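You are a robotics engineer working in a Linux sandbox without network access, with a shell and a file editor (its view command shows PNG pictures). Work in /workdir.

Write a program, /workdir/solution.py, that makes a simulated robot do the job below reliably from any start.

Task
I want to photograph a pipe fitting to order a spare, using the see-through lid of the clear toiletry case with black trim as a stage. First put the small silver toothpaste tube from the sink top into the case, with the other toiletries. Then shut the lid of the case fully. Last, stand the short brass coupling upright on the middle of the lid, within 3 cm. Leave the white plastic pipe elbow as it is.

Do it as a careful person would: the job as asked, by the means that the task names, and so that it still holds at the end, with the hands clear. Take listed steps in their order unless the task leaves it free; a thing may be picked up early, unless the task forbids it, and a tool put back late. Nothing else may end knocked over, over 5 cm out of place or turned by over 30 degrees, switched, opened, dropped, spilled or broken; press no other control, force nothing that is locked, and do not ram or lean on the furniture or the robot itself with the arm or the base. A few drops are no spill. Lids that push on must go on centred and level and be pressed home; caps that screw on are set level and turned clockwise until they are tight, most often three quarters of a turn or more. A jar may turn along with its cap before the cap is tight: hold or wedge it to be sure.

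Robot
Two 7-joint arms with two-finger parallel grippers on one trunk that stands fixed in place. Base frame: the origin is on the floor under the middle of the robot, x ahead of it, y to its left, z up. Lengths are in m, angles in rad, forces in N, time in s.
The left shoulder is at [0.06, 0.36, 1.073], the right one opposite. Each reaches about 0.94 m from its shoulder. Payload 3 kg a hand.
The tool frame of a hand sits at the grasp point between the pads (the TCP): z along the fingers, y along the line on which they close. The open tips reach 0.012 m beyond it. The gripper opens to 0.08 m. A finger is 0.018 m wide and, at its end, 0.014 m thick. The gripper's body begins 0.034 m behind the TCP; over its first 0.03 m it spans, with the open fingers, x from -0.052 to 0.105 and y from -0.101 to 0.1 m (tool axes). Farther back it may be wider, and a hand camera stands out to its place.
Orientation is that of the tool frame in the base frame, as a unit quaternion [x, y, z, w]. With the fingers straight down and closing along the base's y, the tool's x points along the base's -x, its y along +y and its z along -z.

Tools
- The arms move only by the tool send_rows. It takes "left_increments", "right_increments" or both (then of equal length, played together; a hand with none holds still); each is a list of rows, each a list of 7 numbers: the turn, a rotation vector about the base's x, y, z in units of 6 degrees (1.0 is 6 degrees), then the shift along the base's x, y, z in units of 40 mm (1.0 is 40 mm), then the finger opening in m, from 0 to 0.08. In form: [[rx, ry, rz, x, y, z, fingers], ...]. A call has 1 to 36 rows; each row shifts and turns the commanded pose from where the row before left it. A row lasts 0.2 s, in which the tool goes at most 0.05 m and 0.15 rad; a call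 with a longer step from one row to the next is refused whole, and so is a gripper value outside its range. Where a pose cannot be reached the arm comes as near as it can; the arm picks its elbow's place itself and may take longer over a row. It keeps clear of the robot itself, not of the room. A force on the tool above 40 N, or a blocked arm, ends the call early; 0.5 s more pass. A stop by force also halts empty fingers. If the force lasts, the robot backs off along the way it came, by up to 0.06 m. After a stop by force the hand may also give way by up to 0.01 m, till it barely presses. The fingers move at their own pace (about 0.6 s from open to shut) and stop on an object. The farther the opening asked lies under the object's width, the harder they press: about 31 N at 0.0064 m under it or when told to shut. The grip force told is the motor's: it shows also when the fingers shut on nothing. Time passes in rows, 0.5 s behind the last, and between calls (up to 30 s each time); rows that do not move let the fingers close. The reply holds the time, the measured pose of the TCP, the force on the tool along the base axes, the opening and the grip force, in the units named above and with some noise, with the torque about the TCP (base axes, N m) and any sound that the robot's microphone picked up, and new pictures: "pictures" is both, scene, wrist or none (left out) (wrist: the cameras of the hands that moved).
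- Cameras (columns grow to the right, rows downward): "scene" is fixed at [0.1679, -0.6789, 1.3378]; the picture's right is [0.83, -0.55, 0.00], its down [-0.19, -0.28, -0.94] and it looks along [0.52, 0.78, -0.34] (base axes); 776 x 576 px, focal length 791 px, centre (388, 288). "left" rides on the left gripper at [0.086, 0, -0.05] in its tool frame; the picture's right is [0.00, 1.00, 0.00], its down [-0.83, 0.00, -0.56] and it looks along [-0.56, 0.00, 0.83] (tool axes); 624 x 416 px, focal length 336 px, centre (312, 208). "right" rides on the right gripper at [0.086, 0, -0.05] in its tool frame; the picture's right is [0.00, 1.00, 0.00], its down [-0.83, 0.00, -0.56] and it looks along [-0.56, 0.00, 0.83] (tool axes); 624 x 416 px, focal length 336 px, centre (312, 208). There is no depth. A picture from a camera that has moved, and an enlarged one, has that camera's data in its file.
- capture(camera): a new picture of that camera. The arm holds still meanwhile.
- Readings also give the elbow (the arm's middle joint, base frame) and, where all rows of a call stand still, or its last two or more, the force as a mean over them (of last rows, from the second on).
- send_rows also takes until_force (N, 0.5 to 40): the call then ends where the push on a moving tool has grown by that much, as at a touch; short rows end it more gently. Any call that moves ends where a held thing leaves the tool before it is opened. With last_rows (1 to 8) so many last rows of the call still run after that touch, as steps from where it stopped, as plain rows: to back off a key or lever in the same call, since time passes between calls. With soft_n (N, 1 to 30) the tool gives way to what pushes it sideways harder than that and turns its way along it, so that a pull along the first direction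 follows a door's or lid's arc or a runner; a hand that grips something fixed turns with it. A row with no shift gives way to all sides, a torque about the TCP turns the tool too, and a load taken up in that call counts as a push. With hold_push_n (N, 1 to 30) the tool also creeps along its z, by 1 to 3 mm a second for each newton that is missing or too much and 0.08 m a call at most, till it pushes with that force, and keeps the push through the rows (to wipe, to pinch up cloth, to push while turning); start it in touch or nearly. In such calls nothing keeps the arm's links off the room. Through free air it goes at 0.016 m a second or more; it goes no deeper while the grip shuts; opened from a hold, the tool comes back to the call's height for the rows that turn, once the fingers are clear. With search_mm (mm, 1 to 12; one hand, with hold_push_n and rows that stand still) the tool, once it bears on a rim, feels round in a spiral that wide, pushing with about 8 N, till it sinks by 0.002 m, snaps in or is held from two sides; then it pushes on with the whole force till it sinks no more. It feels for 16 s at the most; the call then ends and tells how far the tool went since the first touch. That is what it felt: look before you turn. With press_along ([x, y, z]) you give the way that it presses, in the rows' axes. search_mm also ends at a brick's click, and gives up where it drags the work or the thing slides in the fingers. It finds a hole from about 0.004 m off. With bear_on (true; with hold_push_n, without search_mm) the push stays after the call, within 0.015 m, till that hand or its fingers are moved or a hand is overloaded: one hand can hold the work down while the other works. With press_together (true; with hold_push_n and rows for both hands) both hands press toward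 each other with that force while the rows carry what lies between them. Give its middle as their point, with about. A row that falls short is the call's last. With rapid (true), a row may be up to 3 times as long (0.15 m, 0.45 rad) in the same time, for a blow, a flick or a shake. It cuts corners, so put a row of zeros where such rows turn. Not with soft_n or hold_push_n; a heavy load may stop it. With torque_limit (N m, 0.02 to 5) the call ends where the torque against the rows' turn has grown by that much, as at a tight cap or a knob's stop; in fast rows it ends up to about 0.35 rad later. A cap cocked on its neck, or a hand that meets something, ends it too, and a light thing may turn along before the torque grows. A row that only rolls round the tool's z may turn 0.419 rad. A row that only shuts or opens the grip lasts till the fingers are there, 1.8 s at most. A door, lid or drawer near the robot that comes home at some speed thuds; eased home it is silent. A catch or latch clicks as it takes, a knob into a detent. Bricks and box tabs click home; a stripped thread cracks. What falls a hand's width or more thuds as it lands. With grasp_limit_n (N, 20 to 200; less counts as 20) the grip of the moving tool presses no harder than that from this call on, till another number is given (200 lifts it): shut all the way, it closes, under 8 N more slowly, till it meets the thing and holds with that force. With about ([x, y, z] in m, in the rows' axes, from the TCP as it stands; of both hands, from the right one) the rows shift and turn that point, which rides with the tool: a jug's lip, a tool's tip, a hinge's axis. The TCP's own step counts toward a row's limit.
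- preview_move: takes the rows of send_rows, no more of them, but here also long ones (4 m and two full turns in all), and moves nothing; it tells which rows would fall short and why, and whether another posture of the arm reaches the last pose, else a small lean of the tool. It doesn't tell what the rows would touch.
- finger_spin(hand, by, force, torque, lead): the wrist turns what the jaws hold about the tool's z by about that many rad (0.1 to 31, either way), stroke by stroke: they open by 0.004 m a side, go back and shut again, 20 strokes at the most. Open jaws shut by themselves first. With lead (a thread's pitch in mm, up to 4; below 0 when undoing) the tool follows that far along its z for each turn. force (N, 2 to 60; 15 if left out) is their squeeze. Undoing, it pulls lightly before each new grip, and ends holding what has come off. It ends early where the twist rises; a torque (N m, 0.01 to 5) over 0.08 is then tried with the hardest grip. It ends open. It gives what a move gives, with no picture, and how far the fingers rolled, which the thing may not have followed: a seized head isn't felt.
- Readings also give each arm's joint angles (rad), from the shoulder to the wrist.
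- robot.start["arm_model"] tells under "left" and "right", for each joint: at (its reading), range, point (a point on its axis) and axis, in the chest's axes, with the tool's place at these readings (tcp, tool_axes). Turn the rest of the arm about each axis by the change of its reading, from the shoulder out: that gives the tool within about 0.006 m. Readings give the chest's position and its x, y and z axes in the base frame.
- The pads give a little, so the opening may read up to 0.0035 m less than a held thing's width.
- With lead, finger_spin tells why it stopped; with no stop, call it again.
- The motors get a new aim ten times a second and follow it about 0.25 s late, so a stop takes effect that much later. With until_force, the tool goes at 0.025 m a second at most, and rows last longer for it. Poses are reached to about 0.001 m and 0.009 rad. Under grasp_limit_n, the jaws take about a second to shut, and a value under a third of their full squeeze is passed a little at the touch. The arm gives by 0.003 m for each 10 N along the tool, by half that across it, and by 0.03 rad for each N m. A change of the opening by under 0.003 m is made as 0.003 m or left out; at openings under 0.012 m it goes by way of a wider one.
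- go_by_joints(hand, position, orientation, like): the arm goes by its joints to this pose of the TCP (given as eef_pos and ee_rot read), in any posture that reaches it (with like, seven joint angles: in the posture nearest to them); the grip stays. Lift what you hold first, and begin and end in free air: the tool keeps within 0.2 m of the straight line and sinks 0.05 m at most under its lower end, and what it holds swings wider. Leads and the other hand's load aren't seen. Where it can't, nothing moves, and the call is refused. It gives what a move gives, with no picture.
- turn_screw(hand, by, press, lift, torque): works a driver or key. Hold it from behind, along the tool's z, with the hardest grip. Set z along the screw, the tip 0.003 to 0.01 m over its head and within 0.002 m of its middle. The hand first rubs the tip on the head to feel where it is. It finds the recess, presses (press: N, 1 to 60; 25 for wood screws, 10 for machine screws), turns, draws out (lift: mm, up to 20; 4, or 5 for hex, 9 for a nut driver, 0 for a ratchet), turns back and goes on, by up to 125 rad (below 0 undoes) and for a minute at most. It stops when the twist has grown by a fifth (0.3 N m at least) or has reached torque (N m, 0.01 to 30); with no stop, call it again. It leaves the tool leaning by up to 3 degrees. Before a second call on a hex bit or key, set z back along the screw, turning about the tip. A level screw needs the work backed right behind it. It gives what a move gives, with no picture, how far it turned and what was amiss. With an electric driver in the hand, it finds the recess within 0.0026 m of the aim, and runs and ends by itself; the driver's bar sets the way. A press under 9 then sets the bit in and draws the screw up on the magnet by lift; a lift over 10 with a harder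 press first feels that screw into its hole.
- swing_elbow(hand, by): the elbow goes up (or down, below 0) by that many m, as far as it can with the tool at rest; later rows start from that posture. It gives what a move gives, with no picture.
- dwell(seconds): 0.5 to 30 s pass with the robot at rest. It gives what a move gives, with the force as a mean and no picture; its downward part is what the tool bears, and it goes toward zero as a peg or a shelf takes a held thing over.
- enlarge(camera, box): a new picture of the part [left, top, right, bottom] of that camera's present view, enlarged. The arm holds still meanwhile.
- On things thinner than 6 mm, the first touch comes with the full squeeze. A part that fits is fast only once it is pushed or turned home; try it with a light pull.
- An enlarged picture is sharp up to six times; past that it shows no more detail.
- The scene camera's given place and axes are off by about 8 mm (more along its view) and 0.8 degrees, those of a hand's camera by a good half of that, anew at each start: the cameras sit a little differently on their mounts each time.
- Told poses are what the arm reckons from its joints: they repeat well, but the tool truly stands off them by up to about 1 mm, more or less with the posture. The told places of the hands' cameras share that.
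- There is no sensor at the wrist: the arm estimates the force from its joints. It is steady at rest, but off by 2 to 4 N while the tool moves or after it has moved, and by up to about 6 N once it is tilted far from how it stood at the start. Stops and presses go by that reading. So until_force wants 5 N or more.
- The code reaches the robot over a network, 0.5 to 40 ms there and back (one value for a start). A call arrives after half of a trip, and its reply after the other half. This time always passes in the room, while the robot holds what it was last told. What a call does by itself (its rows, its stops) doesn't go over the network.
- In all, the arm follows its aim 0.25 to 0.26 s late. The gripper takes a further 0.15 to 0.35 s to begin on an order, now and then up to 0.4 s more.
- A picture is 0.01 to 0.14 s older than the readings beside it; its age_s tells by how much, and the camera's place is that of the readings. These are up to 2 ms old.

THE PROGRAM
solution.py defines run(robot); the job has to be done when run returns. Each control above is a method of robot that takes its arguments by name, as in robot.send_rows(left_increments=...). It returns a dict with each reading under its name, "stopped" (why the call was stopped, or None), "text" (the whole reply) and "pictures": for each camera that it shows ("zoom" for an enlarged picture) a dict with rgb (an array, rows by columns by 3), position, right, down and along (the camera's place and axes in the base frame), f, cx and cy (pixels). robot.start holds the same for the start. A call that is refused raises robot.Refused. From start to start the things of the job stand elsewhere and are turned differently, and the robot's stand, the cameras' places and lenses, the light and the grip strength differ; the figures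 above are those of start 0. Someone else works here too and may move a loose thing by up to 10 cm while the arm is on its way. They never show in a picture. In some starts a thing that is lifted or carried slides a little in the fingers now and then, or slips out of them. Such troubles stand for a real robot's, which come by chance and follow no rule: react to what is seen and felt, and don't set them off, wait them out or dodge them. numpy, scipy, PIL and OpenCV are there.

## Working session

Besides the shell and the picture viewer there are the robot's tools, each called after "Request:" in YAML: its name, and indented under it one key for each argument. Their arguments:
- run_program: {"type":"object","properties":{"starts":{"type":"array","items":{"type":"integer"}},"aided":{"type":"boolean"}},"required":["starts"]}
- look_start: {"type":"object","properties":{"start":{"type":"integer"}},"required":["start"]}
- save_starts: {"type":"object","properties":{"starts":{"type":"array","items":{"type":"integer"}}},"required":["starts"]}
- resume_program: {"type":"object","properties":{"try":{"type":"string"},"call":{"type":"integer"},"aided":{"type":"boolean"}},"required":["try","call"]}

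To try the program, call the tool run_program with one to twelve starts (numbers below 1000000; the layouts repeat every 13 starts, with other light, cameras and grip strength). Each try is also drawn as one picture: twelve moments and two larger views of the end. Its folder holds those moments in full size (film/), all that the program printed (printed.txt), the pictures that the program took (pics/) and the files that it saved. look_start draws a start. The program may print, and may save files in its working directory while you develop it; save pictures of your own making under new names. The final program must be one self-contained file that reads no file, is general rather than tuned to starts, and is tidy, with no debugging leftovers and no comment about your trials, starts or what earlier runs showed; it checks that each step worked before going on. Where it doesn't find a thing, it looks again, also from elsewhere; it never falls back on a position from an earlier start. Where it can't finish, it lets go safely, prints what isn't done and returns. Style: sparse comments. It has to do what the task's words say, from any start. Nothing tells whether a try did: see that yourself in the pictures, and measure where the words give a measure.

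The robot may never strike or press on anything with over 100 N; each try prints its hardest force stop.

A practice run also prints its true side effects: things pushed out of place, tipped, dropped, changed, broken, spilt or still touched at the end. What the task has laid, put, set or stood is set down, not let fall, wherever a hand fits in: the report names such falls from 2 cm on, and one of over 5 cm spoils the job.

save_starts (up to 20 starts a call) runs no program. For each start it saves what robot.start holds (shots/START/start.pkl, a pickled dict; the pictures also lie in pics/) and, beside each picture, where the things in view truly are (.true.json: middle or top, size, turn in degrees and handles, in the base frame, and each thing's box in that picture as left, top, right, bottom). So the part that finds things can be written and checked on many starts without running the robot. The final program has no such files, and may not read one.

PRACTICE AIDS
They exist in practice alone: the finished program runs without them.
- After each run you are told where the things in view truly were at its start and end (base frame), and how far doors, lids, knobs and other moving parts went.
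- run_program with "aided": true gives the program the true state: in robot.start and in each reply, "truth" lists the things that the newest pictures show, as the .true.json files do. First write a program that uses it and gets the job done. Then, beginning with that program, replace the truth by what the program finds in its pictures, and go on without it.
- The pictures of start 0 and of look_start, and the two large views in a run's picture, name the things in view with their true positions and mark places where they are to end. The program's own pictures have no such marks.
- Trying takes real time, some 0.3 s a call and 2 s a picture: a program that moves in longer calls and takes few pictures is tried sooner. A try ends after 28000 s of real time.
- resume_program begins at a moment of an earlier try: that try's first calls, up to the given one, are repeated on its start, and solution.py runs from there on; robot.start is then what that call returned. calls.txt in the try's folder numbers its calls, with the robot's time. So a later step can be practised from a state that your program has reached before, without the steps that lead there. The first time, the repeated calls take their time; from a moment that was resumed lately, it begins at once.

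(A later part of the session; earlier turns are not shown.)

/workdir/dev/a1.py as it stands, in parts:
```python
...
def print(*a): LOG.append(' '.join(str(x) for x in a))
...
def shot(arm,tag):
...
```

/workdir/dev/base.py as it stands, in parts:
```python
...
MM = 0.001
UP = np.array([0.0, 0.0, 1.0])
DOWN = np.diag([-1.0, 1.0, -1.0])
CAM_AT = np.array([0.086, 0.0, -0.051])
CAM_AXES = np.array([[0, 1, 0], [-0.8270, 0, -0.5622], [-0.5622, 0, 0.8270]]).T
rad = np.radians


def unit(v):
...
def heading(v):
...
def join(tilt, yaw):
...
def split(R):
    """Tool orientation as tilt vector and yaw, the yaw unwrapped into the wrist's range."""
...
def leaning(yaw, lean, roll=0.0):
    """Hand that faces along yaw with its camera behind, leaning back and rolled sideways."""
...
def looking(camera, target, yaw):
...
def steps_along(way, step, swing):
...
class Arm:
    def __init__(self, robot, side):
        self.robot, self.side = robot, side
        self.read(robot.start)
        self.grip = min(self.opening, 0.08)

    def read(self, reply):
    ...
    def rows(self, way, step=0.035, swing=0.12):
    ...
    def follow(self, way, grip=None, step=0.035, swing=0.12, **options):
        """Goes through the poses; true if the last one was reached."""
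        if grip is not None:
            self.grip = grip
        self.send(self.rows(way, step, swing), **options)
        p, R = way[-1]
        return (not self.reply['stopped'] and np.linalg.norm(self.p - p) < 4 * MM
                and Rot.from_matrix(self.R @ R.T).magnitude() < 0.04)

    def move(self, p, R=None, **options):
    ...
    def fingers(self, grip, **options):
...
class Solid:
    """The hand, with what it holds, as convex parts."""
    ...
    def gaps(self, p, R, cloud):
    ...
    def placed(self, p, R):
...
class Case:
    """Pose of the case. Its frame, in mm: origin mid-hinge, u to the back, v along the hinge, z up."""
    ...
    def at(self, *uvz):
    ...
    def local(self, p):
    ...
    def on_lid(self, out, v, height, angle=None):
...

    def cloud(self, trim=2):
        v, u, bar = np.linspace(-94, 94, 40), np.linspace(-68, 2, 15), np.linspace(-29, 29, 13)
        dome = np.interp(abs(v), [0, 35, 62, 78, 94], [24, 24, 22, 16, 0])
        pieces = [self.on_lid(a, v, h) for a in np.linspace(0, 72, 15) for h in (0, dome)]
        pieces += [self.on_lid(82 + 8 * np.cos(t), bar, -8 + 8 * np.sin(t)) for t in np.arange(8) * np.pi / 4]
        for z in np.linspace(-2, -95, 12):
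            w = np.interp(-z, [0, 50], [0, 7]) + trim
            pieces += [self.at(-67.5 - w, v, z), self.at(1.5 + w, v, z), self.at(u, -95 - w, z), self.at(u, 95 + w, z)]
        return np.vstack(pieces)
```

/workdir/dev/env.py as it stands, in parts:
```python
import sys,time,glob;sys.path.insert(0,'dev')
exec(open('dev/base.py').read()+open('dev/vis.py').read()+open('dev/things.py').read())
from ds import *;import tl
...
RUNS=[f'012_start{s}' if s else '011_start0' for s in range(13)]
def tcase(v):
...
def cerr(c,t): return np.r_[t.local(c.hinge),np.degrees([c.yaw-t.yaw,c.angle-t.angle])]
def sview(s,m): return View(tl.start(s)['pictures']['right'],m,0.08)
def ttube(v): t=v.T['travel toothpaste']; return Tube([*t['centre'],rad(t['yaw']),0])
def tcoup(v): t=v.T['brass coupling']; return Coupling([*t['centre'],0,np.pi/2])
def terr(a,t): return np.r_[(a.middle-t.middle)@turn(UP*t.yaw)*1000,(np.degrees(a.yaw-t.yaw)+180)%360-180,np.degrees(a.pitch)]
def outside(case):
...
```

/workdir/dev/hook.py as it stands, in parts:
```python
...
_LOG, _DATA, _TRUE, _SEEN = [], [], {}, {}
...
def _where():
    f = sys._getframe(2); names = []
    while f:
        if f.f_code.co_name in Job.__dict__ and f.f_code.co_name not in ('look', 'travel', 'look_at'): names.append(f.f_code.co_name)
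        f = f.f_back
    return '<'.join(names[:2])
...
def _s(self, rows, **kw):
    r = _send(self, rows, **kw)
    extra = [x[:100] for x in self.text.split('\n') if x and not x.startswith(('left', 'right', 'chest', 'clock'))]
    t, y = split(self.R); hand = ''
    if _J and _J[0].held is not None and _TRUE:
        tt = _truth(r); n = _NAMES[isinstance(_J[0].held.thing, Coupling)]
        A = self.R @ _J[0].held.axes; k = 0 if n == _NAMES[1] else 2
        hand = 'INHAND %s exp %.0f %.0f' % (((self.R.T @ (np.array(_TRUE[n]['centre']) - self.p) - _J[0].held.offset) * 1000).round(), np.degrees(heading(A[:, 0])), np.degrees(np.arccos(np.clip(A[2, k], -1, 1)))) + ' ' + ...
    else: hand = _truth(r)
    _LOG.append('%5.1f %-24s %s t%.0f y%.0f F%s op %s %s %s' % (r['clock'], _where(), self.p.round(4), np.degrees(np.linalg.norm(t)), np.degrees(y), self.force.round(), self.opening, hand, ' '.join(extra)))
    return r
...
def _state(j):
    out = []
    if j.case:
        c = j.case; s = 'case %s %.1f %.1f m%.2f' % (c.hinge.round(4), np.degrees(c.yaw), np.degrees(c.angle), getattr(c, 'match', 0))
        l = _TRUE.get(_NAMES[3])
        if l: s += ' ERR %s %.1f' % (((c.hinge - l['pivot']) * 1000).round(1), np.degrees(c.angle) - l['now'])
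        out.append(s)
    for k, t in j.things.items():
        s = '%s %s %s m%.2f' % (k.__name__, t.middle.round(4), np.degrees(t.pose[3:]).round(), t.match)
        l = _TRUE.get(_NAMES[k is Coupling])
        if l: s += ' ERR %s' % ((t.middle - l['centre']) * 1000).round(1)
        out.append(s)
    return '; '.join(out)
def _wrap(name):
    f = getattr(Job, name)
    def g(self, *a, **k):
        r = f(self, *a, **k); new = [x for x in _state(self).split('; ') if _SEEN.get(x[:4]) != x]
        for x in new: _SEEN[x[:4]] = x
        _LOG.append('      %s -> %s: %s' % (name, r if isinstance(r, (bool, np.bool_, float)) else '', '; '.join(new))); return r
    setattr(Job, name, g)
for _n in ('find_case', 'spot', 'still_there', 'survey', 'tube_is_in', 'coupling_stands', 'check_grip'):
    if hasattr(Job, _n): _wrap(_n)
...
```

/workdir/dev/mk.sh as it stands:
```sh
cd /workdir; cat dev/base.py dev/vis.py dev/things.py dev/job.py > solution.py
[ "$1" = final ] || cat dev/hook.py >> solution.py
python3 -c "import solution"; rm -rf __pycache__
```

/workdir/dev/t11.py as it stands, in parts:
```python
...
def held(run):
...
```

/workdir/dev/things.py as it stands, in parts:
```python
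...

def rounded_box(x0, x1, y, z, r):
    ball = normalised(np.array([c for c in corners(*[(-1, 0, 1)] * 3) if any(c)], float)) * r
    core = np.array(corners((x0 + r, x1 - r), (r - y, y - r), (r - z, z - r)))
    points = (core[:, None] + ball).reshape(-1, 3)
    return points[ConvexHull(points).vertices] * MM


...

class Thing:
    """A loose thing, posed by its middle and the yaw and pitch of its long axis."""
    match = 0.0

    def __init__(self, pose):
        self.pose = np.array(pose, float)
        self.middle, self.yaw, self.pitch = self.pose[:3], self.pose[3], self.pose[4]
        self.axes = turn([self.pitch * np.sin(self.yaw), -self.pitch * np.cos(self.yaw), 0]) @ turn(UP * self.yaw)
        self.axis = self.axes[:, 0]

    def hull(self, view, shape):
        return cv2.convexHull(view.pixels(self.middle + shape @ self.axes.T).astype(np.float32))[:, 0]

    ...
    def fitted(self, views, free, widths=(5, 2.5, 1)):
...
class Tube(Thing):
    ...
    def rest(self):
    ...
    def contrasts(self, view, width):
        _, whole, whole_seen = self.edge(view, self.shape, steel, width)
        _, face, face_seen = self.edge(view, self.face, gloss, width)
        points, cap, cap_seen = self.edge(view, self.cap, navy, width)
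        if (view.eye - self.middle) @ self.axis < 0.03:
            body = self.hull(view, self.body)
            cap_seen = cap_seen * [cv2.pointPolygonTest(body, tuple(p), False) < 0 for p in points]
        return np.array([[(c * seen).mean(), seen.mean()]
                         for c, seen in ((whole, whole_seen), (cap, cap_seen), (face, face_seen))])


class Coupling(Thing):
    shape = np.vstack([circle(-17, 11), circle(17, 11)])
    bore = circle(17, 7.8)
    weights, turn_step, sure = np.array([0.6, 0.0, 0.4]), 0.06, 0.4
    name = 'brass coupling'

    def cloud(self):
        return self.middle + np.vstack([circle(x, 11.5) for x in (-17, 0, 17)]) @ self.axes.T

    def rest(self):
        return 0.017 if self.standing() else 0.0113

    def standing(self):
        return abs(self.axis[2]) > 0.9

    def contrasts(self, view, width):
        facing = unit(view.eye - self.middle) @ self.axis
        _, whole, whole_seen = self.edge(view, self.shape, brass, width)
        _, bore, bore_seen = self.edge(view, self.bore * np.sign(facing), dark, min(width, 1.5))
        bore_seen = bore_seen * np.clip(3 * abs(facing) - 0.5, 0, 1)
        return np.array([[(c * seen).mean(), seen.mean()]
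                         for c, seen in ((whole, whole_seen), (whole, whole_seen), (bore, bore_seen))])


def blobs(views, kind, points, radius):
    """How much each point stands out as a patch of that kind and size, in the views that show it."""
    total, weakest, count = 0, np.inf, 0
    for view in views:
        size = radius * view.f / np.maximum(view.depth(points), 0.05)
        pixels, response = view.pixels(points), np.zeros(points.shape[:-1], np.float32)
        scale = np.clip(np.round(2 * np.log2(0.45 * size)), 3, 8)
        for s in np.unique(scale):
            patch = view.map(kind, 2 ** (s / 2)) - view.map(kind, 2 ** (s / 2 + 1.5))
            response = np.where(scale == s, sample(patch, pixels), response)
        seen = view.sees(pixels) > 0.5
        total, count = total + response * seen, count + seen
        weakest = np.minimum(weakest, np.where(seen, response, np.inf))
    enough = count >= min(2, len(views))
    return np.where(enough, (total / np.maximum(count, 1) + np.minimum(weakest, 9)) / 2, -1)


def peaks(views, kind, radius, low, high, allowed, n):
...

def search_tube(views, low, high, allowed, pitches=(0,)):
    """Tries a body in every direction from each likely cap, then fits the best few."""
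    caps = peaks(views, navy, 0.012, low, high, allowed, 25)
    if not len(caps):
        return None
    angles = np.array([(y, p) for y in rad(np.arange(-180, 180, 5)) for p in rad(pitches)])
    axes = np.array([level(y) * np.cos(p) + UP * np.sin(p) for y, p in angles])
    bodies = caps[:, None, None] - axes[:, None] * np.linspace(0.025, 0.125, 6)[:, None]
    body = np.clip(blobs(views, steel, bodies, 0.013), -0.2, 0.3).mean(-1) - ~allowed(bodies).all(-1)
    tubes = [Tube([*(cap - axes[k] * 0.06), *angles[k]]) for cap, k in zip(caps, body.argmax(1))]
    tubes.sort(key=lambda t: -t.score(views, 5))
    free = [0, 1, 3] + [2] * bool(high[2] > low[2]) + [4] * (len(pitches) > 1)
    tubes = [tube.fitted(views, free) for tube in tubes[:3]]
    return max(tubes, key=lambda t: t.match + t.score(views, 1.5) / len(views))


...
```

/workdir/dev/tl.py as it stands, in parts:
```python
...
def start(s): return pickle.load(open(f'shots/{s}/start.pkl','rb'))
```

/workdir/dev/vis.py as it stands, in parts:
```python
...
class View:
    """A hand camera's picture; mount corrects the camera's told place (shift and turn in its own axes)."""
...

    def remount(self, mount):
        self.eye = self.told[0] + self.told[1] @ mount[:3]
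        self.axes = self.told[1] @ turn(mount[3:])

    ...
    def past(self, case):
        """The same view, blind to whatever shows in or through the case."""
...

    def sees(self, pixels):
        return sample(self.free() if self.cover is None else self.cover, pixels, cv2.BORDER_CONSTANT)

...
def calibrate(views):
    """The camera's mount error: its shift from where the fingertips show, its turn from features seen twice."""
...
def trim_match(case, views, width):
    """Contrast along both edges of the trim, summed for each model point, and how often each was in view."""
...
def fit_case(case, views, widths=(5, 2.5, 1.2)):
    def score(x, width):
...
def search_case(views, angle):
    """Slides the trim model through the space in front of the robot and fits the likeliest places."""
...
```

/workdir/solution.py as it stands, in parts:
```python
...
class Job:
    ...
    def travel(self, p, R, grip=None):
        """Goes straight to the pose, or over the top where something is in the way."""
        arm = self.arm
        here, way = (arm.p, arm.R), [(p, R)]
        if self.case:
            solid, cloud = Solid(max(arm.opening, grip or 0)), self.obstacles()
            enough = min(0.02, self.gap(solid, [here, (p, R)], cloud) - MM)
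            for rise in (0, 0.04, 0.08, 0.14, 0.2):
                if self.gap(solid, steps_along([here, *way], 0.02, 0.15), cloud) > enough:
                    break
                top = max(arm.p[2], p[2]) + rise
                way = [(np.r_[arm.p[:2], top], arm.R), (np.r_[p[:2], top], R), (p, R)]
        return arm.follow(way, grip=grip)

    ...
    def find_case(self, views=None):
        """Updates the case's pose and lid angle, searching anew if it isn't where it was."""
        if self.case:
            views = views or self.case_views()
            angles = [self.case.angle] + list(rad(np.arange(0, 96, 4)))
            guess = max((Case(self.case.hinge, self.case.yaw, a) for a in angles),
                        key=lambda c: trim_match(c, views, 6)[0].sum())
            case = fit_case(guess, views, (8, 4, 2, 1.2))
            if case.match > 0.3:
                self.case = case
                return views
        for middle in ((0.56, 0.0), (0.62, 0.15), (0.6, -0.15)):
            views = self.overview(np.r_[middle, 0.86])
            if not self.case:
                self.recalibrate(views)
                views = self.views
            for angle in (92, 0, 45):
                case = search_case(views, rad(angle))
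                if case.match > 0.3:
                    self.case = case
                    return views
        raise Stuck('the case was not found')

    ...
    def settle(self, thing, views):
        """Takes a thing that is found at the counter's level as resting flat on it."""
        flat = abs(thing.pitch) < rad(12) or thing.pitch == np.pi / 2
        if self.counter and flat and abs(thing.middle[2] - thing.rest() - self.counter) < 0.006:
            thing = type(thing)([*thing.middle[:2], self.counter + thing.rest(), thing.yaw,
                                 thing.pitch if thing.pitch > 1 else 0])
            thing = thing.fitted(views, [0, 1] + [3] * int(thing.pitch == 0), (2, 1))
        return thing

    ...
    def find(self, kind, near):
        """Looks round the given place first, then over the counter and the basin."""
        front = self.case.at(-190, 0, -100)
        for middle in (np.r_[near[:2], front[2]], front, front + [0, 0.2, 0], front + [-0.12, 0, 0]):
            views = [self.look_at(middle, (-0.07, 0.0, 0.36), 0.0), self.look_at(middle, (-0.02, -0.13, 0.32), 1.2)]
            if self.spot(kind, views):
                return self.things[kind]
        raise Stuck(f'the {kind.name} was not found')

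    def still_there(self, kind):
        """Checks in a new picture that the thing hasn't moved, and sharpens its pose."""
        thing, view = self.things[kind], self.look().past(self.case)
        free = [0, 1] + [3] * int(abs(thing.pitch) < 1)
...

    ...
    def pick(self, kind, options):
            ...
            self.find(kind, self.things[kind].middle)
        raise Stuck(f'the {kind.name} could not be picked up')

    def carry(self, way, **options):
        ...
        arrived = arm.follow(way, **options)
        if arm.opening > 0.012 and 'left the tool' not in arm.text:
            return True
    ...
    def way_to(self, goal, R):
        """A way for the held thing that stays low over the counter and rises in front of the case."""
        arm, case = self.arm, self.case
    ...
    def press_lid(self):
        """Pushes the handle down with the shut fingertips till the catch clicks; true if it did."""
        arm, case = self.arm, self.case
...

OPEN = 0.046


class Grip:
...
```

```bash
cd /workdir; cp dev/job.py dev/job_old.py; python3 - <<'E'
s=open('dev/base.py').read()
s=s.replace("""        return (not self.reply['stopped'] and np.linalg.norm(self.p - p) < 4 * MM
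                and Rot.from_matrix(self.R @ R.T).magnitude() < 0.04)
""","""        return np.linalg.norm(self.p - p) < 4 * MM and Rot.from_matrix(self.R @ R.T).magnitude() < 0.04

    def reaches(self, way):
        preview = self.robot.preview_move(**{self.side + '_increments': self.rows(way, 0.1, 0.4)})
        return self.side + ' hand would fall short' not in preview
""")
s=s.replace("rad = np.radians\n","OPEN = 0.046\nrad = np.radians\n")
s=s.replace("""        self.grip = min(self.opening, 0.08)
""","""        self.grip, self.text = min(self.opening, 0.08), ''
""")
s=s.replace("""    def cloud(self, trim=2):""","""    def outside(self, points):
        u, v, z = np.moveaxis(self.local(points), -1, 0)
        return (abs(u + 33) > 42) | (abs(v) > 100) | (z < -100) | (z > 10)

    def cloud(self, trim=2):""")
open('dev/base.py','w').write(s)

s=open('dev/vis.py').read()
s=s.replace("""    def remount(self, mount):
""","""    def remount(self, mount):
        self.mount = mount
""")
s=s.replace("""    def sees(self, pixels):""","""    def from_hand(self):
        \"\"\"The same view in the hand's frame, with nothing masked.\"\"\"
        view = copy.copy(self)
        view.told, view.cover = (DOWN @ CAM_AT, DOWN @ CAM_AXES), np.ones(self.rgb.shape[:2], np.float32)
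        view.remount(self.mount)
        return view

    def sees(self, pixels):""")
open('dev/vis.py','w').write(s)

s=open('dev/things.py').read()
s=s[:s.index('def search_tube(')]
a=s.index('def blobs('); helpers=s[a:]; s=s[:a]
s=s.replace('def rounded_box(',helpers+'def rounded_box(')
s=s.replace("""class Coupling(Thing):""","""    @classmethod
    def search(cls, views, low, high, allowed):
        \"\"\"Tries a body in every direction from each likely cap, then fits the best few.\"\"\"
        caps = peaks(views, navy, 0.012, low, high, allowed, 25)
        if not len(caps):
            return None
        angles = np.array([(yaw, pitch) for yaw in rad(np.arange(-180, 180, 5)) for pitch in rad([0, -14, 14, -28, 28])])
        axes = np.array([level(yaw) * np.cos(pitch) + UP * np.sin(pitch) for yaw, pitch in angles])
        bodies = caps[:, None, None] - axes[:, None] * np.linspace(0.025, 0.125, 6)[:, None]
        tubes = []
        for kind in (steel, gloss):
            body = np.clip(blobs(views, kind, bodies, 0.013), -0.2, 0.3).mean(-1) - ~allowed(bodies).all(-1)
            for tilt_cost in (0, 9):
                best = (body - tilt_cost * abs(angles[:, 1])).argmax(1)
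                tubes += [cls([*(cap - axes[k] * 0.06), *angles[k]]) for cap, k in zip(caps, best)]
        tubes = sorted({tuple(t.pose): t for t in tubes}.values(), key=lambda t: -t.score(views, 5))
        tubes = [tube.fitted(views, [0, 1, 2, 3, 4]) for tube in tubes[:4]]
        return max(tubes, key=lambda t: t.match + t.score(views, 1.5) / len(views))

    def grasps(self, case):
        \"\"\"Grips on either end, with the rest of the tube pointing away from the hand's camera.\"\"\"
        options = []
        for far, reach in ((1, 0.055), (-1, 0.06)):
            for lean in (15, 8, 0, 24):
                for roll in (0, 7, -7, 14, -14):
                    R = leaning(heading(far * self.axis), rad(lean) + far * self.pitch, rad(roll))
                    offset = -far * reach * self.axis + self.axes[:, 2] * (5.5 + 0.62 * abs(roll)) * MM
                    cost = 0.1 * abs(lean - 15) + 0.3 * abs(roll) + (far < 0) + 0.5 * abs(split(R)[1] - 1.3)
                    options.append((cost, offset, R, UP))
        return options

    def placing(self, case):
        \"\"\"For the tube in the hand's frame: poses in front of, over and in the case, slanted to clear lid and rim.\"\"\"
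        on_cap = self.axis[0] < 0
        middle, angles = ((-32, 2, 0), (88, 20, -42)) if on_cap else ((-31, 4, 2), (88, 24, -46))
        slant = case.axes @ Rot.from_euler('ZYX', angles, degrees=True).as_matrix()
        R = slant @ leaning(0, self.pitch if on_cap else -self.pitch)
        p = case.at(*middle) - R @ DOWN @ self.middle
        return [(p + case.axes @ shift * MM, R) for shift in ((-70, 0, 60), (-30, 0, 60), (0, 0, 0))]

    def held_as(self, view):
        \"\"\"The held tube shows too little of itself to be measured.\"\"\"
        return self


class Coupling(Thing):""").replace("face_seen))])\n\n\n    @classmethod","face_seen))])\n\n    @classmethod")
s=s.rstrip()+'''

    @classmethod
    def search(cls, views, low, high, allowed):
        """Fits the likeliest brass patches, both standing and lying."""
        spots = [cls([*spot, 0, np.pi / 2]) for spot in peaks(views, brass, 0.013, low, high, allowed, 12)]
        found = []
        for spot in sorted(spots, key=lambda c: -c.score(views, 5))[:3]:
            lying = max((cls([*spot.middle, yaw, 0]) for yaw in rad(np.arange(0, 180, 15))),
                        key=lambda c: c.score(views, 2.5))
            found += [spot.fitted(views, [0, 1, 2]), lying.fitted(views, [0, 1, 2, 3])]
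        return max(found, key=lambda c: c.match + c.score(views, 1.5) / len(views), default=None)

    def grasps(self, case):
        """Leaning grips, so that the hand can lean toward the robot when the coupling is upright."""
        if self.standing():
            yaws, leans = case.yaw + rad(np.arange(-180, 180, 15)), (20, 30, -20, -30, -45, -55)
        else:
            yaws, leans = (self.yaw, self.yaw + np.pi), (-38, -46, -30, 28, -22, 20, -14, 14)
        options = []
        for yaw in yaws:
            for rank, lean in enumerate(leans):
                R = leaning(yaw, rad(lean))
                away = unit(R[:, 2] * [1, 1, 0]) @ case.axes[:, 0]
                height = 0.0215 - self.rest() if self.standing() else 0.0065
                options.append((2 * (1 - away) + 0.6 * rank, UP * height, R, -R[:, 2]))
        return options

    def placing(self, case):
        """For the coupling in the hand's frame: poses in front of, over and on the middle of the lid."""
        lean = np.arctan(self.axis[0] / self.axis[2])
        R = leaning(case.yaw + np.pi * (lean < 0), lean)
        p = case.at(*STAGE) - R @ DOWN @ self.middle
        return [(p + case.axes @ shift * MM, R) for shift in ((-85, 0, 15), (0, 0, 10), (0, 0, 0))]

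    def held_as(self, view):
        """For the coupling in the hand's frame: where it shows between the fingers."""
        slid = [Coupling(self.pose + [x * MM, 0, z * MM, 0, 0]) for x in range(-15, 16, 3) for z in range(-24, 7, 3)]
        seen = max(slid, key=lambda c: c.score([view], 2)).fitted([view], [0, 2], (2, 1))
        return seen if seen.match > self.sure else self
'''
s=s.replace("class Thing:","STAGE = (-33.5, 0, 39.5)\n\n\nclass Thing:")
open('dev/things.py','w').write(s)
E
cat > dev/job.py <<'E'


class Stuck(Exception):
    """The job can't be finished."""


class Lost(Exception):
    """The thing is no longer in the hand, and not in its place."""


class Job:
    def __init__(self, robot):
        self.robot, self.arm = robot, Arm(robot, 'right')
        self.mount = np.zeros(6)
        self.case = self.counter = self.empty_case = None
        self.things, self.sightings = {}, {}
        self.held, self.origin, self.trail = None, None, []

    # Moving

    def hand(self, opening):
        return Solid(opening, [self.held.cloud() @ DOWN] if self.held else [])

    def obstacles(self, but=None):
        return np.vstack([self.case.cloud()] + [t.cloud() for kind, t in self.things.items() if kind is not but])

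    def floor(self, points):
        """The counter's level, or a bowl round a thing that lies below it."""
        level = np.full(len(points), self.counter or 0.0)
        for thing in self.things.values():
            depth = (self.counter or 0) - thing.cloud()[:, 2].min()
            if depth > 0.01:
                away = np.linalg.norm(points[:, None, :2] - thing.cloud()[:, :2], axis=2).min(1)
                level = level - depth * np.maximum(1 - (away / 0.14) ** 3, 0)
        return level

    def gap(self, solid, poses, cloud):
        """Least distance to the cloud, the counter, the window behind the case and the tap beside it."""
        least = 0.05
        for p, R in poses:
            points = solid.placed(p, R)
            near = cloud[((cloud > points.min(0) - least) & (cloud < points.max(0) + least)).all(1)]
            x, y, z = (points - self.case.hinge).T
            tap = np.max([np.interp(z, [-0.05, 0], [-0.07, -0.11]) - x, 0.13 - y, z - 0.14], axis=0)
            least = min(least, solid.gaps(p, R, near).min(initial=least), 0.08 - x.max(), tap.min(),
                        4 * (points[:, 2] - self.floor(points)).min())
        return least

    def travel(self, p, R, grip):
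        """Goes straight to the pose, or over the top where something is in the way."""
        arm = self.arm
        here, way = (arm.p, arm.R), [(p, R)]
        if self.case:
            solid, cloud = self.hand(max(arm.opening, grip)), self.obstacles()
            enough = min(0.02, self.gap(solid, [here, (p, R)], cloud) - MM)
            for rise in (0, 0.04, 0.08, 0.14, 0.2):
                if self.gap(solid, steps_along([here, *way], 0.02, 0.15), cloud) > enough:
                    break
                top = max(arm.p[2], p[2]) + rise
                way = [(np.r_[arm.p[:2], top], arm.R), (np.r_[p[:2], top], R), (p, R)]
        return arm.follow(way, grip=grip)

    # Looking

    def look(self):
        return View(self.robot.capture(camera='right')['pictures']['right'], self.mount, self.arm.opening)

    def look_at(self, target, offset, yaw):
        """A picture of the target with the camera at that offset from it, or drawn back if it's tight there."""
        for back in np.arange(0, 0.21, 0.025):
            pose = looking(target + offset + [-back, 0, 0.6 * back], target, yaw)
            if not self.case or self.gap(Solid(0.08), [pose], self.obstacles()) > 0.02:
                break
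        self.travel(*pose, 0.08)
        return self.look()

    def look_twice(self, target, shots):
        shots = sorted(shots, key=lambda shot: abs(shot[1] - split(self.arm.R)[1]))
        return [self.look_at(target, np.array(offset), yaw) for offset, yaw in shots]

    def look_over(self, target, height):
        return self.look_twice(target, [(height * np.array([-0.25, 0, 1]), 0.0), (height * np.array([0, -0.4, 0.9]), 1.25)])

    def case_views(self):
        case = self.case
        return self.look_twice(case.at(-30, 0, 0), [(case.axes @ [-0.16, 0, 0.21], case.yaw),
                                                    (case.axes @ [-0.09, -0.14, 0.2], case.yaw + 1)])

    def search_for_case(self):
        self.case = None
        for middle in ((0.56, 0.0), (0.58, 0.15), (0.58, -0.15)):
            views = self.look_over(np.r_[middle, 0.86], 0.44)
            if not self.mount.any():
                views.append(View(self.robot.start['pictures']['right'], self.mount, self.robot.start['right_opening']))
                self.mount = calibrate(views)
            for angle in (92, 0, 45):
                case = search_case(views, rad(angle))
                if case.match > 0.3:
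                    self.case = case
                    return
        raise Stuck('the case was not found')

    def find_case(self):
        """Measures the case's pose and lid angle from close by, searching anew if it isn't where it was."""
        for attempt in range(3):
            if attempt or not self.case:
                self.search_for_case()
            views, old = self.case_views(), self.case
            guess = max((Case(old.hinge, old.yaw, angle) for angle in [old.angle, *rad(np.arange(0, 96, 4))]),
                        key=lambda c: trim_match(c, views, 6)[0].sum())
            self.case = fit_case(guess, views, (8, 4, 2, 1.2))
            if self.case.match > 0.3:
                return views
        raise Stuck('the case could not be made out')

    def case_unmoved(self, view):
        match, seen = trim_match(self.case, [view], 5)
        return match.sum() > 0.1 * seen.sum()

    def settle(self, thing, views):
        """Takes a thing that is found at the counter's level as resting flat on it."""
        standing = thing.pitch == np.pi / 2
        if self.counter and (standing or abs(thing.pitch) < rad(12)) and abs(thing.bottom() - self.counter) < 0.006:
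            thing = type(thing)([*thing.middle[:2], self.counter + thing.rest(), thing.yaw, thing.pitch * standing])
            thing = thing.fitted(views, [0, 1] if standing else [0, 1, 3], (2, 1))
        return thing

    def spot(self, kind, views, low, high):
        views = [view.past(self.case) for view in views]
        thing = kind.search(views, low, high, self.case.outside)
        return thing if thing and thing.match > 0.75 * kind.sure else None

    def find(self, kind, near=None, views=None):
        """Looks over the sink top from one place after another, and checks each find from close by."""
        case = self.case
        self.things.pop(kind, None)
        front = case.at(-200, 0, -100)
        places = [front, front + [0, 0.2, -0.04], front + [-0.13, 0, 0], front + [0.06, 0.08, 0], front + [-0.08, 0.35, 0]]
        for place in [None] * bool(views) + [near] * (near is not None) + places:
            if place is not None:
                views = self.look_over(np.r_[place[:2], min(place[2], front[2])], 0.36)
            thing = self.spot(kind, views, case.hinge + [-0.5, -0.25, -0.25], case.hinge + [-0.02, 0.45, -0.04])
            if thing:
                views, room = self.look_over(thing.middle, 0.23), np.ptp(thing.shape[:, 0]) * 0.6
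                thing = self.spot(kind, views, thing.middle - room, thing.middle + room)
            if thing and thing.match > kind.sure:
                self.sightings[kind] = [view.past(case) for view in views]
                self.things[kind] = self.settle(thing, self.sightings[kind])
                return True
        return False

    def need(self, kind, near=None, views=None):
        if not self.find(kind, near, views):
            raise Stuck(f'the {kind.name} was not found')

    def still_there(self, kind):
        """Checks in a new picture that the thing hasn't moved, and sharpens its pose."""
        thing, view = self.things[kind], self.look()
        if self.case.local(thing.middle)[2] < 0:
            view = view.past(self.case)
        free = [0, 1] if thing.pitch == np.pi / 2 else [0, 1, 3]
        seen = thing.fitted([view], free, (2.5, 1))
        if seen.match < kind.sure or seen.distance(thing) > 0.007:
            return False
        self.sightings[kind] = self.sightings[kind][-2:] + [view]
        self.things[kind] = thing.fitted(self.sightings[kind], free, (2, 1))
        return True

    def caps_in_case(self, views):
        """How much each point inside the case looks like the tube's dark cap."""
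        grid = np.meshgrid(np.arange(-58, -7, 4), np.arange(-84, 85, 4), np.arange(-84, -15, 6), indexing='ij')
        return blobs(views, navy, self.case.at(*grid), 0.012)

    def tube_is_in(self, views):
        return (self.caps_in_case(views) - maximum_filter(self.empty_case, 3)).max() > 0.3

    def coupling_on_lid(self, views):
        case, reach = self.case, np.array([0.06, 0.1, 0.012])
        middle = case.at(*STAGE)
        coupling = Coupling.search(views, middle - reach, middle + reach, case.outside)
        if coupling and coupling.match > Coupling.sure and coupling.middle[2] > case.hinge[2] + 0.01:
            self.things[Coupling], self.sightings[Coupling] = coupling, views
            return coupling

    def survey(self):
        Arm(self.robot, 'left').move(np.array([0.4, 0.38, 1.32]))
        self.empty_case = self.caps_in_case(self.find_case())
        views = self.look_over(self.case.at(-230, 0, -100), 0.36)
        self.need(Coupling, views=views)
        self.need(Tube, views=views)
        self.counter = np.mean([thing.bottom() for thing in self.things.values()])
        for kind, thing in self.things.items():
            self.things[kind] = self.settle(thing, self.sightings[kind])

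    # Picking up and carrying

    def best_grasp(self, kind, failed):
        """The cheapest of the thing's grasps that leaves the hand room and is within reach."""
        thing, solid, cloud = self.things[kind], Solid(OPEN), self.obstacles(kind)
        options = []
        for cost, offset, R, back in thing.grasps(self.case):
            if rad(-68) < split(R)[1] < rad(222):
                way = [(thing.middle + offset + back * height, R) for height in (0.1, 0.07, 0.04, 0.02, 0)]
                gap = self.gap(solid, way, cloud)
                if gap > 0.003:
                    cost += max(0.011 - gap, 0) / MM + sum(5 for other in failed if np.trace(other.T @ R) > 2.9)
                    options.append((cost, way, (offset, R, back)))
        options.sort(key=lambda option: option[0])
        return next((grasp for _, way, grasp in options[:20] if self.arm.reaches([way[0], way[-1]])), None)

    def close_on(self, kind, offset, R, back, trusted):
        """Comes in along the given way, watching the thing, and grips it; says how that went."""
        arm = self.arm

        def over(height):
            return self.things[kind].middle + offset + back * height

        if not self.travel(over(0.1), R, OPEN):
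            return 'missed'
        outcome = 'missed'
        for height in (0.04, 0.0):
            if not self.still_there(kind) and not trusted:
                outcome = 'moved'
                break
            if not arm.move(over(height), R, step=0.005, until_force=8):
                break
        else:
            if 0.018 < arm.fingers(0, grasp_limit_n=200) < 0.031:
                return 'held'
            arm.fingers(OPEN)
        arm.move(over(0.1), R, step=0.02)
        return outcome

    def pick(self, kind):
        arm, failed, trusted = self.arm, [], False
        for _ in range(6):
            thing, grasp = self.things[kind], self.best_grasp(kind, failed)
            if grasp is None:
                self.make_room(kind)
            else:
                outcome = self.close_on(kind, *grasp, trusted)
                if outcome == 'held':
                    self.held, self.origin = self.things.pop(kind).in_hand(arm.p, arm.R), (arm.p, arm.R)
                    self.trail = []
                    return grasp[2]
                failed += [grasp[1]] * (outcome == 'missed')
            if thing.middle[2] < self.case.hinge[2] or not self.coupling_on_lid(self.find_case()):
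                self.need(kind, thing.middle)
            trusted = self.things[kind].distance(thing) < 0.004
        raise Stuck(f'the {kind.name} could not be picked up')

    def make_room(self, kind):
        raise Stuck(f'there is no room to grip the {kind.name}')

    def carry(self, way, **options):
        arm = self.arm
        arrived = arm.follow(way, **options)
        if arm.opening < 0.012 or 'left the tool' in arm.text:
            self.held = None
            arm.move(arm.p + UP * 0.05)
            raise Lost
        return arrived

    def way_up(self, back, front):
        """A way for the held thing that stays low over the counter and rises in front of the case."""
        arm, case = self.arm, self.case
        solid, cloud, R = self.hand(arm.opening), self.obstacles(), arm.R
        load = self.held.cloud() @ DOWN @ R.T
        depth = max(self.counter - arm.p[2] - load[:, 2].min(), 0)
        points = solid.placed(np.zeros(3), R)
        ahead = (points[points[:, 2] < 0.2] @ case.axes[:, 0]).max()
        ways = []
        for lift in np.array([0.01, 0.045, 0.1]) + depth + 0.03 * (depth > 0.01):
            for extra in (0.0, 0.03, 0.07):
                foot = case.at(-105 - (ahead + extra) / MM, -load.mean(0) @ case.axes[:, 1] / MM, 0)
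                for out in (UP, back / back[2]):
                    way = [(arm.p + out * lift, R), (np.r_[foot[:2], arm.p[2] + lift], R),
                           (np.r_[foot[:2], front[0][2] - 0.02], R)]
                    gap = self.gap(solid, steps_along([*way, front], 0.015, 0.1), cloud)
                    if gap > 0.008:
                        return way
                    ways.append((gap, way))
        return max(ways, key=lambda way: way[0])[1]

    def has_slid(self, view, width):
        before, self.held = self.held, self.held.held_as(view.from_hand())
        return self.held.distance(before) > 0.006 or abs(self.arm.opening - width) > 0.0007

    def lower(self, p, R):
        """Lowers the held thing toward the pose and a little beyond; true if it came to rest on something."""
        for _ in range(3):
            self.carry([(p - UP * 0.005, R)], step=0.003, until_force=5)
            if self.arm.p[2] < p[2] + 0.003:
                break
        return bool(self.arm.reply['stopped'])

    def let_go(self, opening, away):
        self.arm.fingers(opening)
        self.held = None
        self.arm.move(self.arm.p + away, step=0.015)

    def set_down(self):
        """Sets the held thing on the counter, or else back where it was taken."""
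        arm, (origin, R) = self.arm, self.origin
        if self.trail:
            self.carry(self.trail[::-1], step=0.02)
        bottom = (self.held.cloud() @ DOWN @ R.T)[:, 2].min()
        if not self.lower(np.r_[arm.p[:2], self.counter - bottom], R):
            top = max(arm.p[2], origin[2]) + 0.02
            self.carry([(np.r_[arm.p[:2], top], R), (np.r_[origin[:2], top], R)], step=0.015)
            self.lower(origin, R)
        self.let_go(OPEN, -0.07 * R[:, 2])

    def bring(self, kind, fussy):
        """Picks the thing up and holds it over its place; gives the pose in which to let it go."""
        arm = self.arm
        back = self.pick(kind)
        width = arm.opening
        lifted, foot, raised = self.way_up(back, self.held.placing(self.case)[0])
        fine = self.carry([lifted, foot], step=0.01) and not (self.has_slid(self.look(), width) and fussy)
        if fine:
            self.trail = [raised]
            fine = self.carry([raised, self.held.placing(self.case)[0]], step=0.025)
        if fine:
            view = self.look()
            self.has_slid(view, width)
            front, over, goal = self.held.placing(self.case)
            if self.case_unmoved(view):
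                self.trail += [front, over]
                if self.carry([front, over], step=0.015):
                    return goal
        self.set_down()
        raise Lost

    # The three steps

    def pack_tube(self):
        arm = self.arm
        for attempt in range(6):
            try:
                p, R = self.bring(Tube, fussy=attempt < 2)
                self.carry([(p, R)], step=0.005, until_force=8)
                packed = np.linalg.norm(arm.p - p) < 0.012
                if packed:
                    self.let_go(arm.opening + 0.007, self.case.axes @ [-0.035, 0, 0.045])
                else:
                    self.set_down()
            except Lost:
                packed = False
            near = arm.p
            if self.tube_is_in(self.find_case()):
                return
            if not self.find(Tube, near):
                if packed:
                    return
                raise Stuck('the tube was lost')
        raise Stuck('the tube could not be brought into the case')

    def swing_lid(self):
        """Pinches the handle and leads it round the hinge, so that the light case isn't tipped; true if it came along."""
        arm, case, end = self.arm, self.case, rad(38)

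        def hand(angle, out):
            share = (rad(92) - angle) / (rad(92) - end)
            R = join(-case.axes[:, 1] * rad(22 + 26 * share), case.yaw + np.pi / 2)
            return case.on_lid(out, -5, 2 * share - 10, angle), R

        p, R = hand(case.angle, 88)
        if not (self.travel(p + case.on_lid(52, 0, -10) - case.hinge, R, 0.035) and self.case_unmoved(self.look())):
            return False
        swung = arm.move(p, R, step=0.005, until_force=8) and arm.fingers(0, grasp_limit_n=20) > 0.008
        if swung:
            # A slight pull away from the hinge is harmless; a push would shoot the case backward.
            arc = [hand(a, 88 + 2 * (np.cos(a) - np.cos(case.angle))) for a in np.linspace(case.angle, end, 9)[1:]]
            swung = arm.follow(arc, step=0.005, swing=0.04)
        arm.fingers(0.03, grasp_limit_n=200)
        out = (arm.p - case.hinge) - case.axes[:, 1] * ((arm.p - case.hinge) @ case.axes[:, 1])
        arm.move(arm.p + unit(out) * 0.028, step=0.01)
        if swung:
            self.case = Case(case.hinge, case.yaw, end)
        return swung

    def press_lid(self):
        """Pushes the handle down with the shut fingertips till the catch clicks; true if it did."""
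        arm, case = self.arm, self.case
        R = join(-case.axes[:, 1] * rad(20), case.yaw + np.pi / 2)
        behind = np.cross(case.axes[:, 1], -R[:, 2])

        def tips(angle, above=0.0):
            return case.on_lid(82, -5, -8, angle) - R[:, 2] * (0.02 + above) - behind * 0.004

        if not (self.travel(tips(case.angle, 0.015), R, 0.0) and self.case_unmoved(self.look())):
            return False
        arm.follow([(tips(a), R) for a in np.linspace(max(case.angle, rad(4)), rad(4), 6)], step=0.005, until_force=20)
        for depth in np.arange(0, 0.0151, 0.0015):
            if 'click' in arm.text or np.linalg.norm(arm.force) > 30:
                break
            arm.move(tips(rad(2), -depth), R, step=0.002)
        heard = arm.text
        arm.move(arm.p - R[:, 2] * 0.045, R, step=0.015)
        self.case = Case(case.hinge, case.yaw, 0.0)
        return 'click' in heard + arm.text

    def shut_lid(self):
        for _ in range(5):
            clicked = (self.case.angle < rad(48) or self.swing_lid()) and self.press_lid()
            self.find_case()
            if self.case.angle < rad(2 if clicked else 1):
                return
        raise Stuck('the catch did not take')

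    def stand_coupling(self):
        arm = self.arm
        for attempt in range(6):
            try:
                p, R = self.bring(Coupling, fussy=attempt < 2)
                self.lower(p, R)
                self.let_go(OPEN, -0.07 * R[:, 2])
            except Lost:
                pass
            near = arm.p
            coupling = self.coupling_on_lid(self.find_case())
            if not coupling:
                self.need(Coupling, near)
            elif coupling.standing() and np.linalg.norm((coupling.middle - self.case.at(*STAGE))[:2]) < 0.022:
                return
        raise Stuck('the coupling would not stand on the lid')

    def stand_clear(self):
        try:
            if self.held:
                self.set_down()
        except Lost:
            pass
        self.arm.move(self.arm.p + [-0.05, 0, 0.08])


def run(robot):
    job = Job(robot)
    steps = [('put the tube into the case', job.pack_tube), ('shut the lid', job.shut_lid),
             ('stand the coupling on the lid', job.stand_coupling)]
    try:
        job.survey()
        while steps:
            steps[0][1]()
            steps.pop(0)
    except (Stuck, robot.Refused) as why:
        print(f"Not done: {', '.join(name for name, _ in steps)} ({why}).")
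    job.stand_clear()
E
python3 - <<'E'
s=open('/workdir/dev/things.py').read()
s=s.replace("""    def hull(self, view, shape):""","""    def bottom(self):
        return self.middle[2] - self.rest()

    def distance(self, other):
        return np.linalg.norm(self.cloud() - other.cloud(), axis=1).max()

    def in_hand(self, p, R):
        \"\"\"The thing in the frame of the hand that grips it: x away from the camera, y across the fingers.\"\"\"
        (x, _, z), (along, _, up) = (self.middle - p) @ R @ DOWN, self.axis @ R @ DOWN
        return type(self)([x, 0, z, np.pi * (along < 0), np.arctan2(up, abs(along))])

    def hull(self, view, shape):""")
open('/workdir/dev/things.py','w').write(s)
s=open('/workdir/dev/hook.py').read()
s=s.replace("isinstance(_J[0].held.thing, Coupling)","isinstance(_J[0].held, Coupling)").replace("self.R @ _J[0].held.axes","self.R @ DOWN @ _J[0].held.axes")
s=s.replace("(self.R.T @ (np.array(_TRUE[n]['centre']) - self.p) - _J[0].held.offset)","(DOWN @ self.R.T @ (np.array(_TRUE[n]['centre']) - self.p) - _J[0].held.middle)")
s=s.replace("('find_case', 'spot', 'still_there', 'survey', 'tube_is_in', 'coupling_stands', 'check_grip')","('find_case', 'find', 'still_there', 'survey', 'tube_is_in', 'coupling_on_lid', 'has_slid', 'case_unmoved', 'close_on')")
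s=s.replace("(bool, np.bool_, float)","(bool, np.bool_, float, str)").replace("('look', 'travel', 'look_at')","('look', 'travel', 'look_at', 'look_twice', 'carry')")
s=s.replace("    return '; '.join(out)\ndef _wrap","    if j.held: out.append('held %s m%.2f' % ((j.held.middle * 1000).round(1), j.held.match))\n    return '; '.join(out)\ndef _wrap")
s=s.replace("_J = []\n","""_reaches = Arm.reaches
def _r(self, way):
    ok = _reaches(self, way)
    if not ok: _LOG.append('      unreachable %s' % way[-1][0].round(3))
    return ok
Arm.reaches = _r
_J = []
""")
open('/workdir/dev/hook.py','w').write(s)
E
sh dev/mk.sh
cat > dev/t12.py <<'E'
exec(open('dev/env.py').read())
for run in RUNS+['015_start21','015_start14','015_start8']:
    V=views(run); case=tcase(V[0]); S=[V[0],V[2]] if run in RUNS else V[:2]; P=[v.past(case) for v in S]
    lo,hi=case.hinge + [-0.5, -0.25, -0.25], case.hinge + [-0.02, 0.45, -0.04]; t=time.time()
    a=Tube.search(P,lo,hi,case.outside); c=Coupling.search(P,lo,hi,case.outside)
    print(run,'%.2f'%a.match,terr(a,ttube(V[0])),'%.2f'%c.match,(c.middle-tcoup(V[0]).middle)*1000,c.standing(),'%.1fs'%(time.time()-t))
E
python3 dev/t12.py
```

```text
011_start0 0.51 [ 0.9 -0.   0.9 -0.5 -0.2] 0.75 [ 0.3  0.9 -1.7] True 2.3s
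012_start1 0.46 [-0.6  1.4  2.8  0.1 -2.4] 0.64 [-0.1 -0.6 -0.1] True 2.2s
012_start2 0.46 [-1.6  1.   4.6 -0.  -1.1] 0.68 [ 2.8 -2.2  4.2] True 2.2s
012_start3 0.39 [ 0.8 -1.4 -5.2  0.9  2. ] 0.75 [-0.7  0.2 -1.2] True 2.2s
012_start4 0.45 [-1.1  0.9  2.8  0.1  1.6] 0.74 [ 0.9 -0.5  2.9] True 1.9s
012_start5 0.40 [-1.2 -0.2 -0.1 -0.2 -0.3] 0.70 [-0.3  1.2 -1.7] True 2.0s
012_start6 0.50 [ 0.3 -0.1 -0.7  0.7  1.2] 0.51 [-0.2 -1.9  5.9] True 1.9s
012_start7 0.53 [-1.6  1.1  2.2 -0.5  3.9] 0.75 [-1.   0.9 -1.3] True 2.1s
012_start8 0.43 [  2.9  10.1 -22.6 -10.5  21.8] 0.43 [-0.5  1.   0.7] True 1.9s
012_start9 0.48 [ 0.2  1.3 -2.8 -1.6  2.8] 0.72 [0.1 0.6 0.7] True 2.3s
012_start10 0.43 [-1.7  0.4  1.4 -1.3  6.2] 0.71 [ 0.8 -0.5  2.5] True 2.1s
012_start11 0.38 [-1.6  1.  -1.1 -1.   2.7] 0.68 [ 0.1  1.8 -3.1] True 2.2s
012_start12 0.42 [-0.6 -0.6 -1.9  1.7  3.2] 0.62 [-0.9  0.  -0.9] True 2.3s
015_start21 0.42 [ 0.6  0.9 -2.2 -2.2  5.2] 0.31 [-19.8  60.2 -94.2] True 2.0s
015_start14 0.40 [-0.1 -1.2  2.5  1.2  2.3] 0.71 [-1.3  0.9  1.4] True 1.8s
015_start8 0.41 [-1.6  1.3 -2.2 -2.6  5.9] 0.40 [-0.5  0.4  2.5] True 2.0s
```

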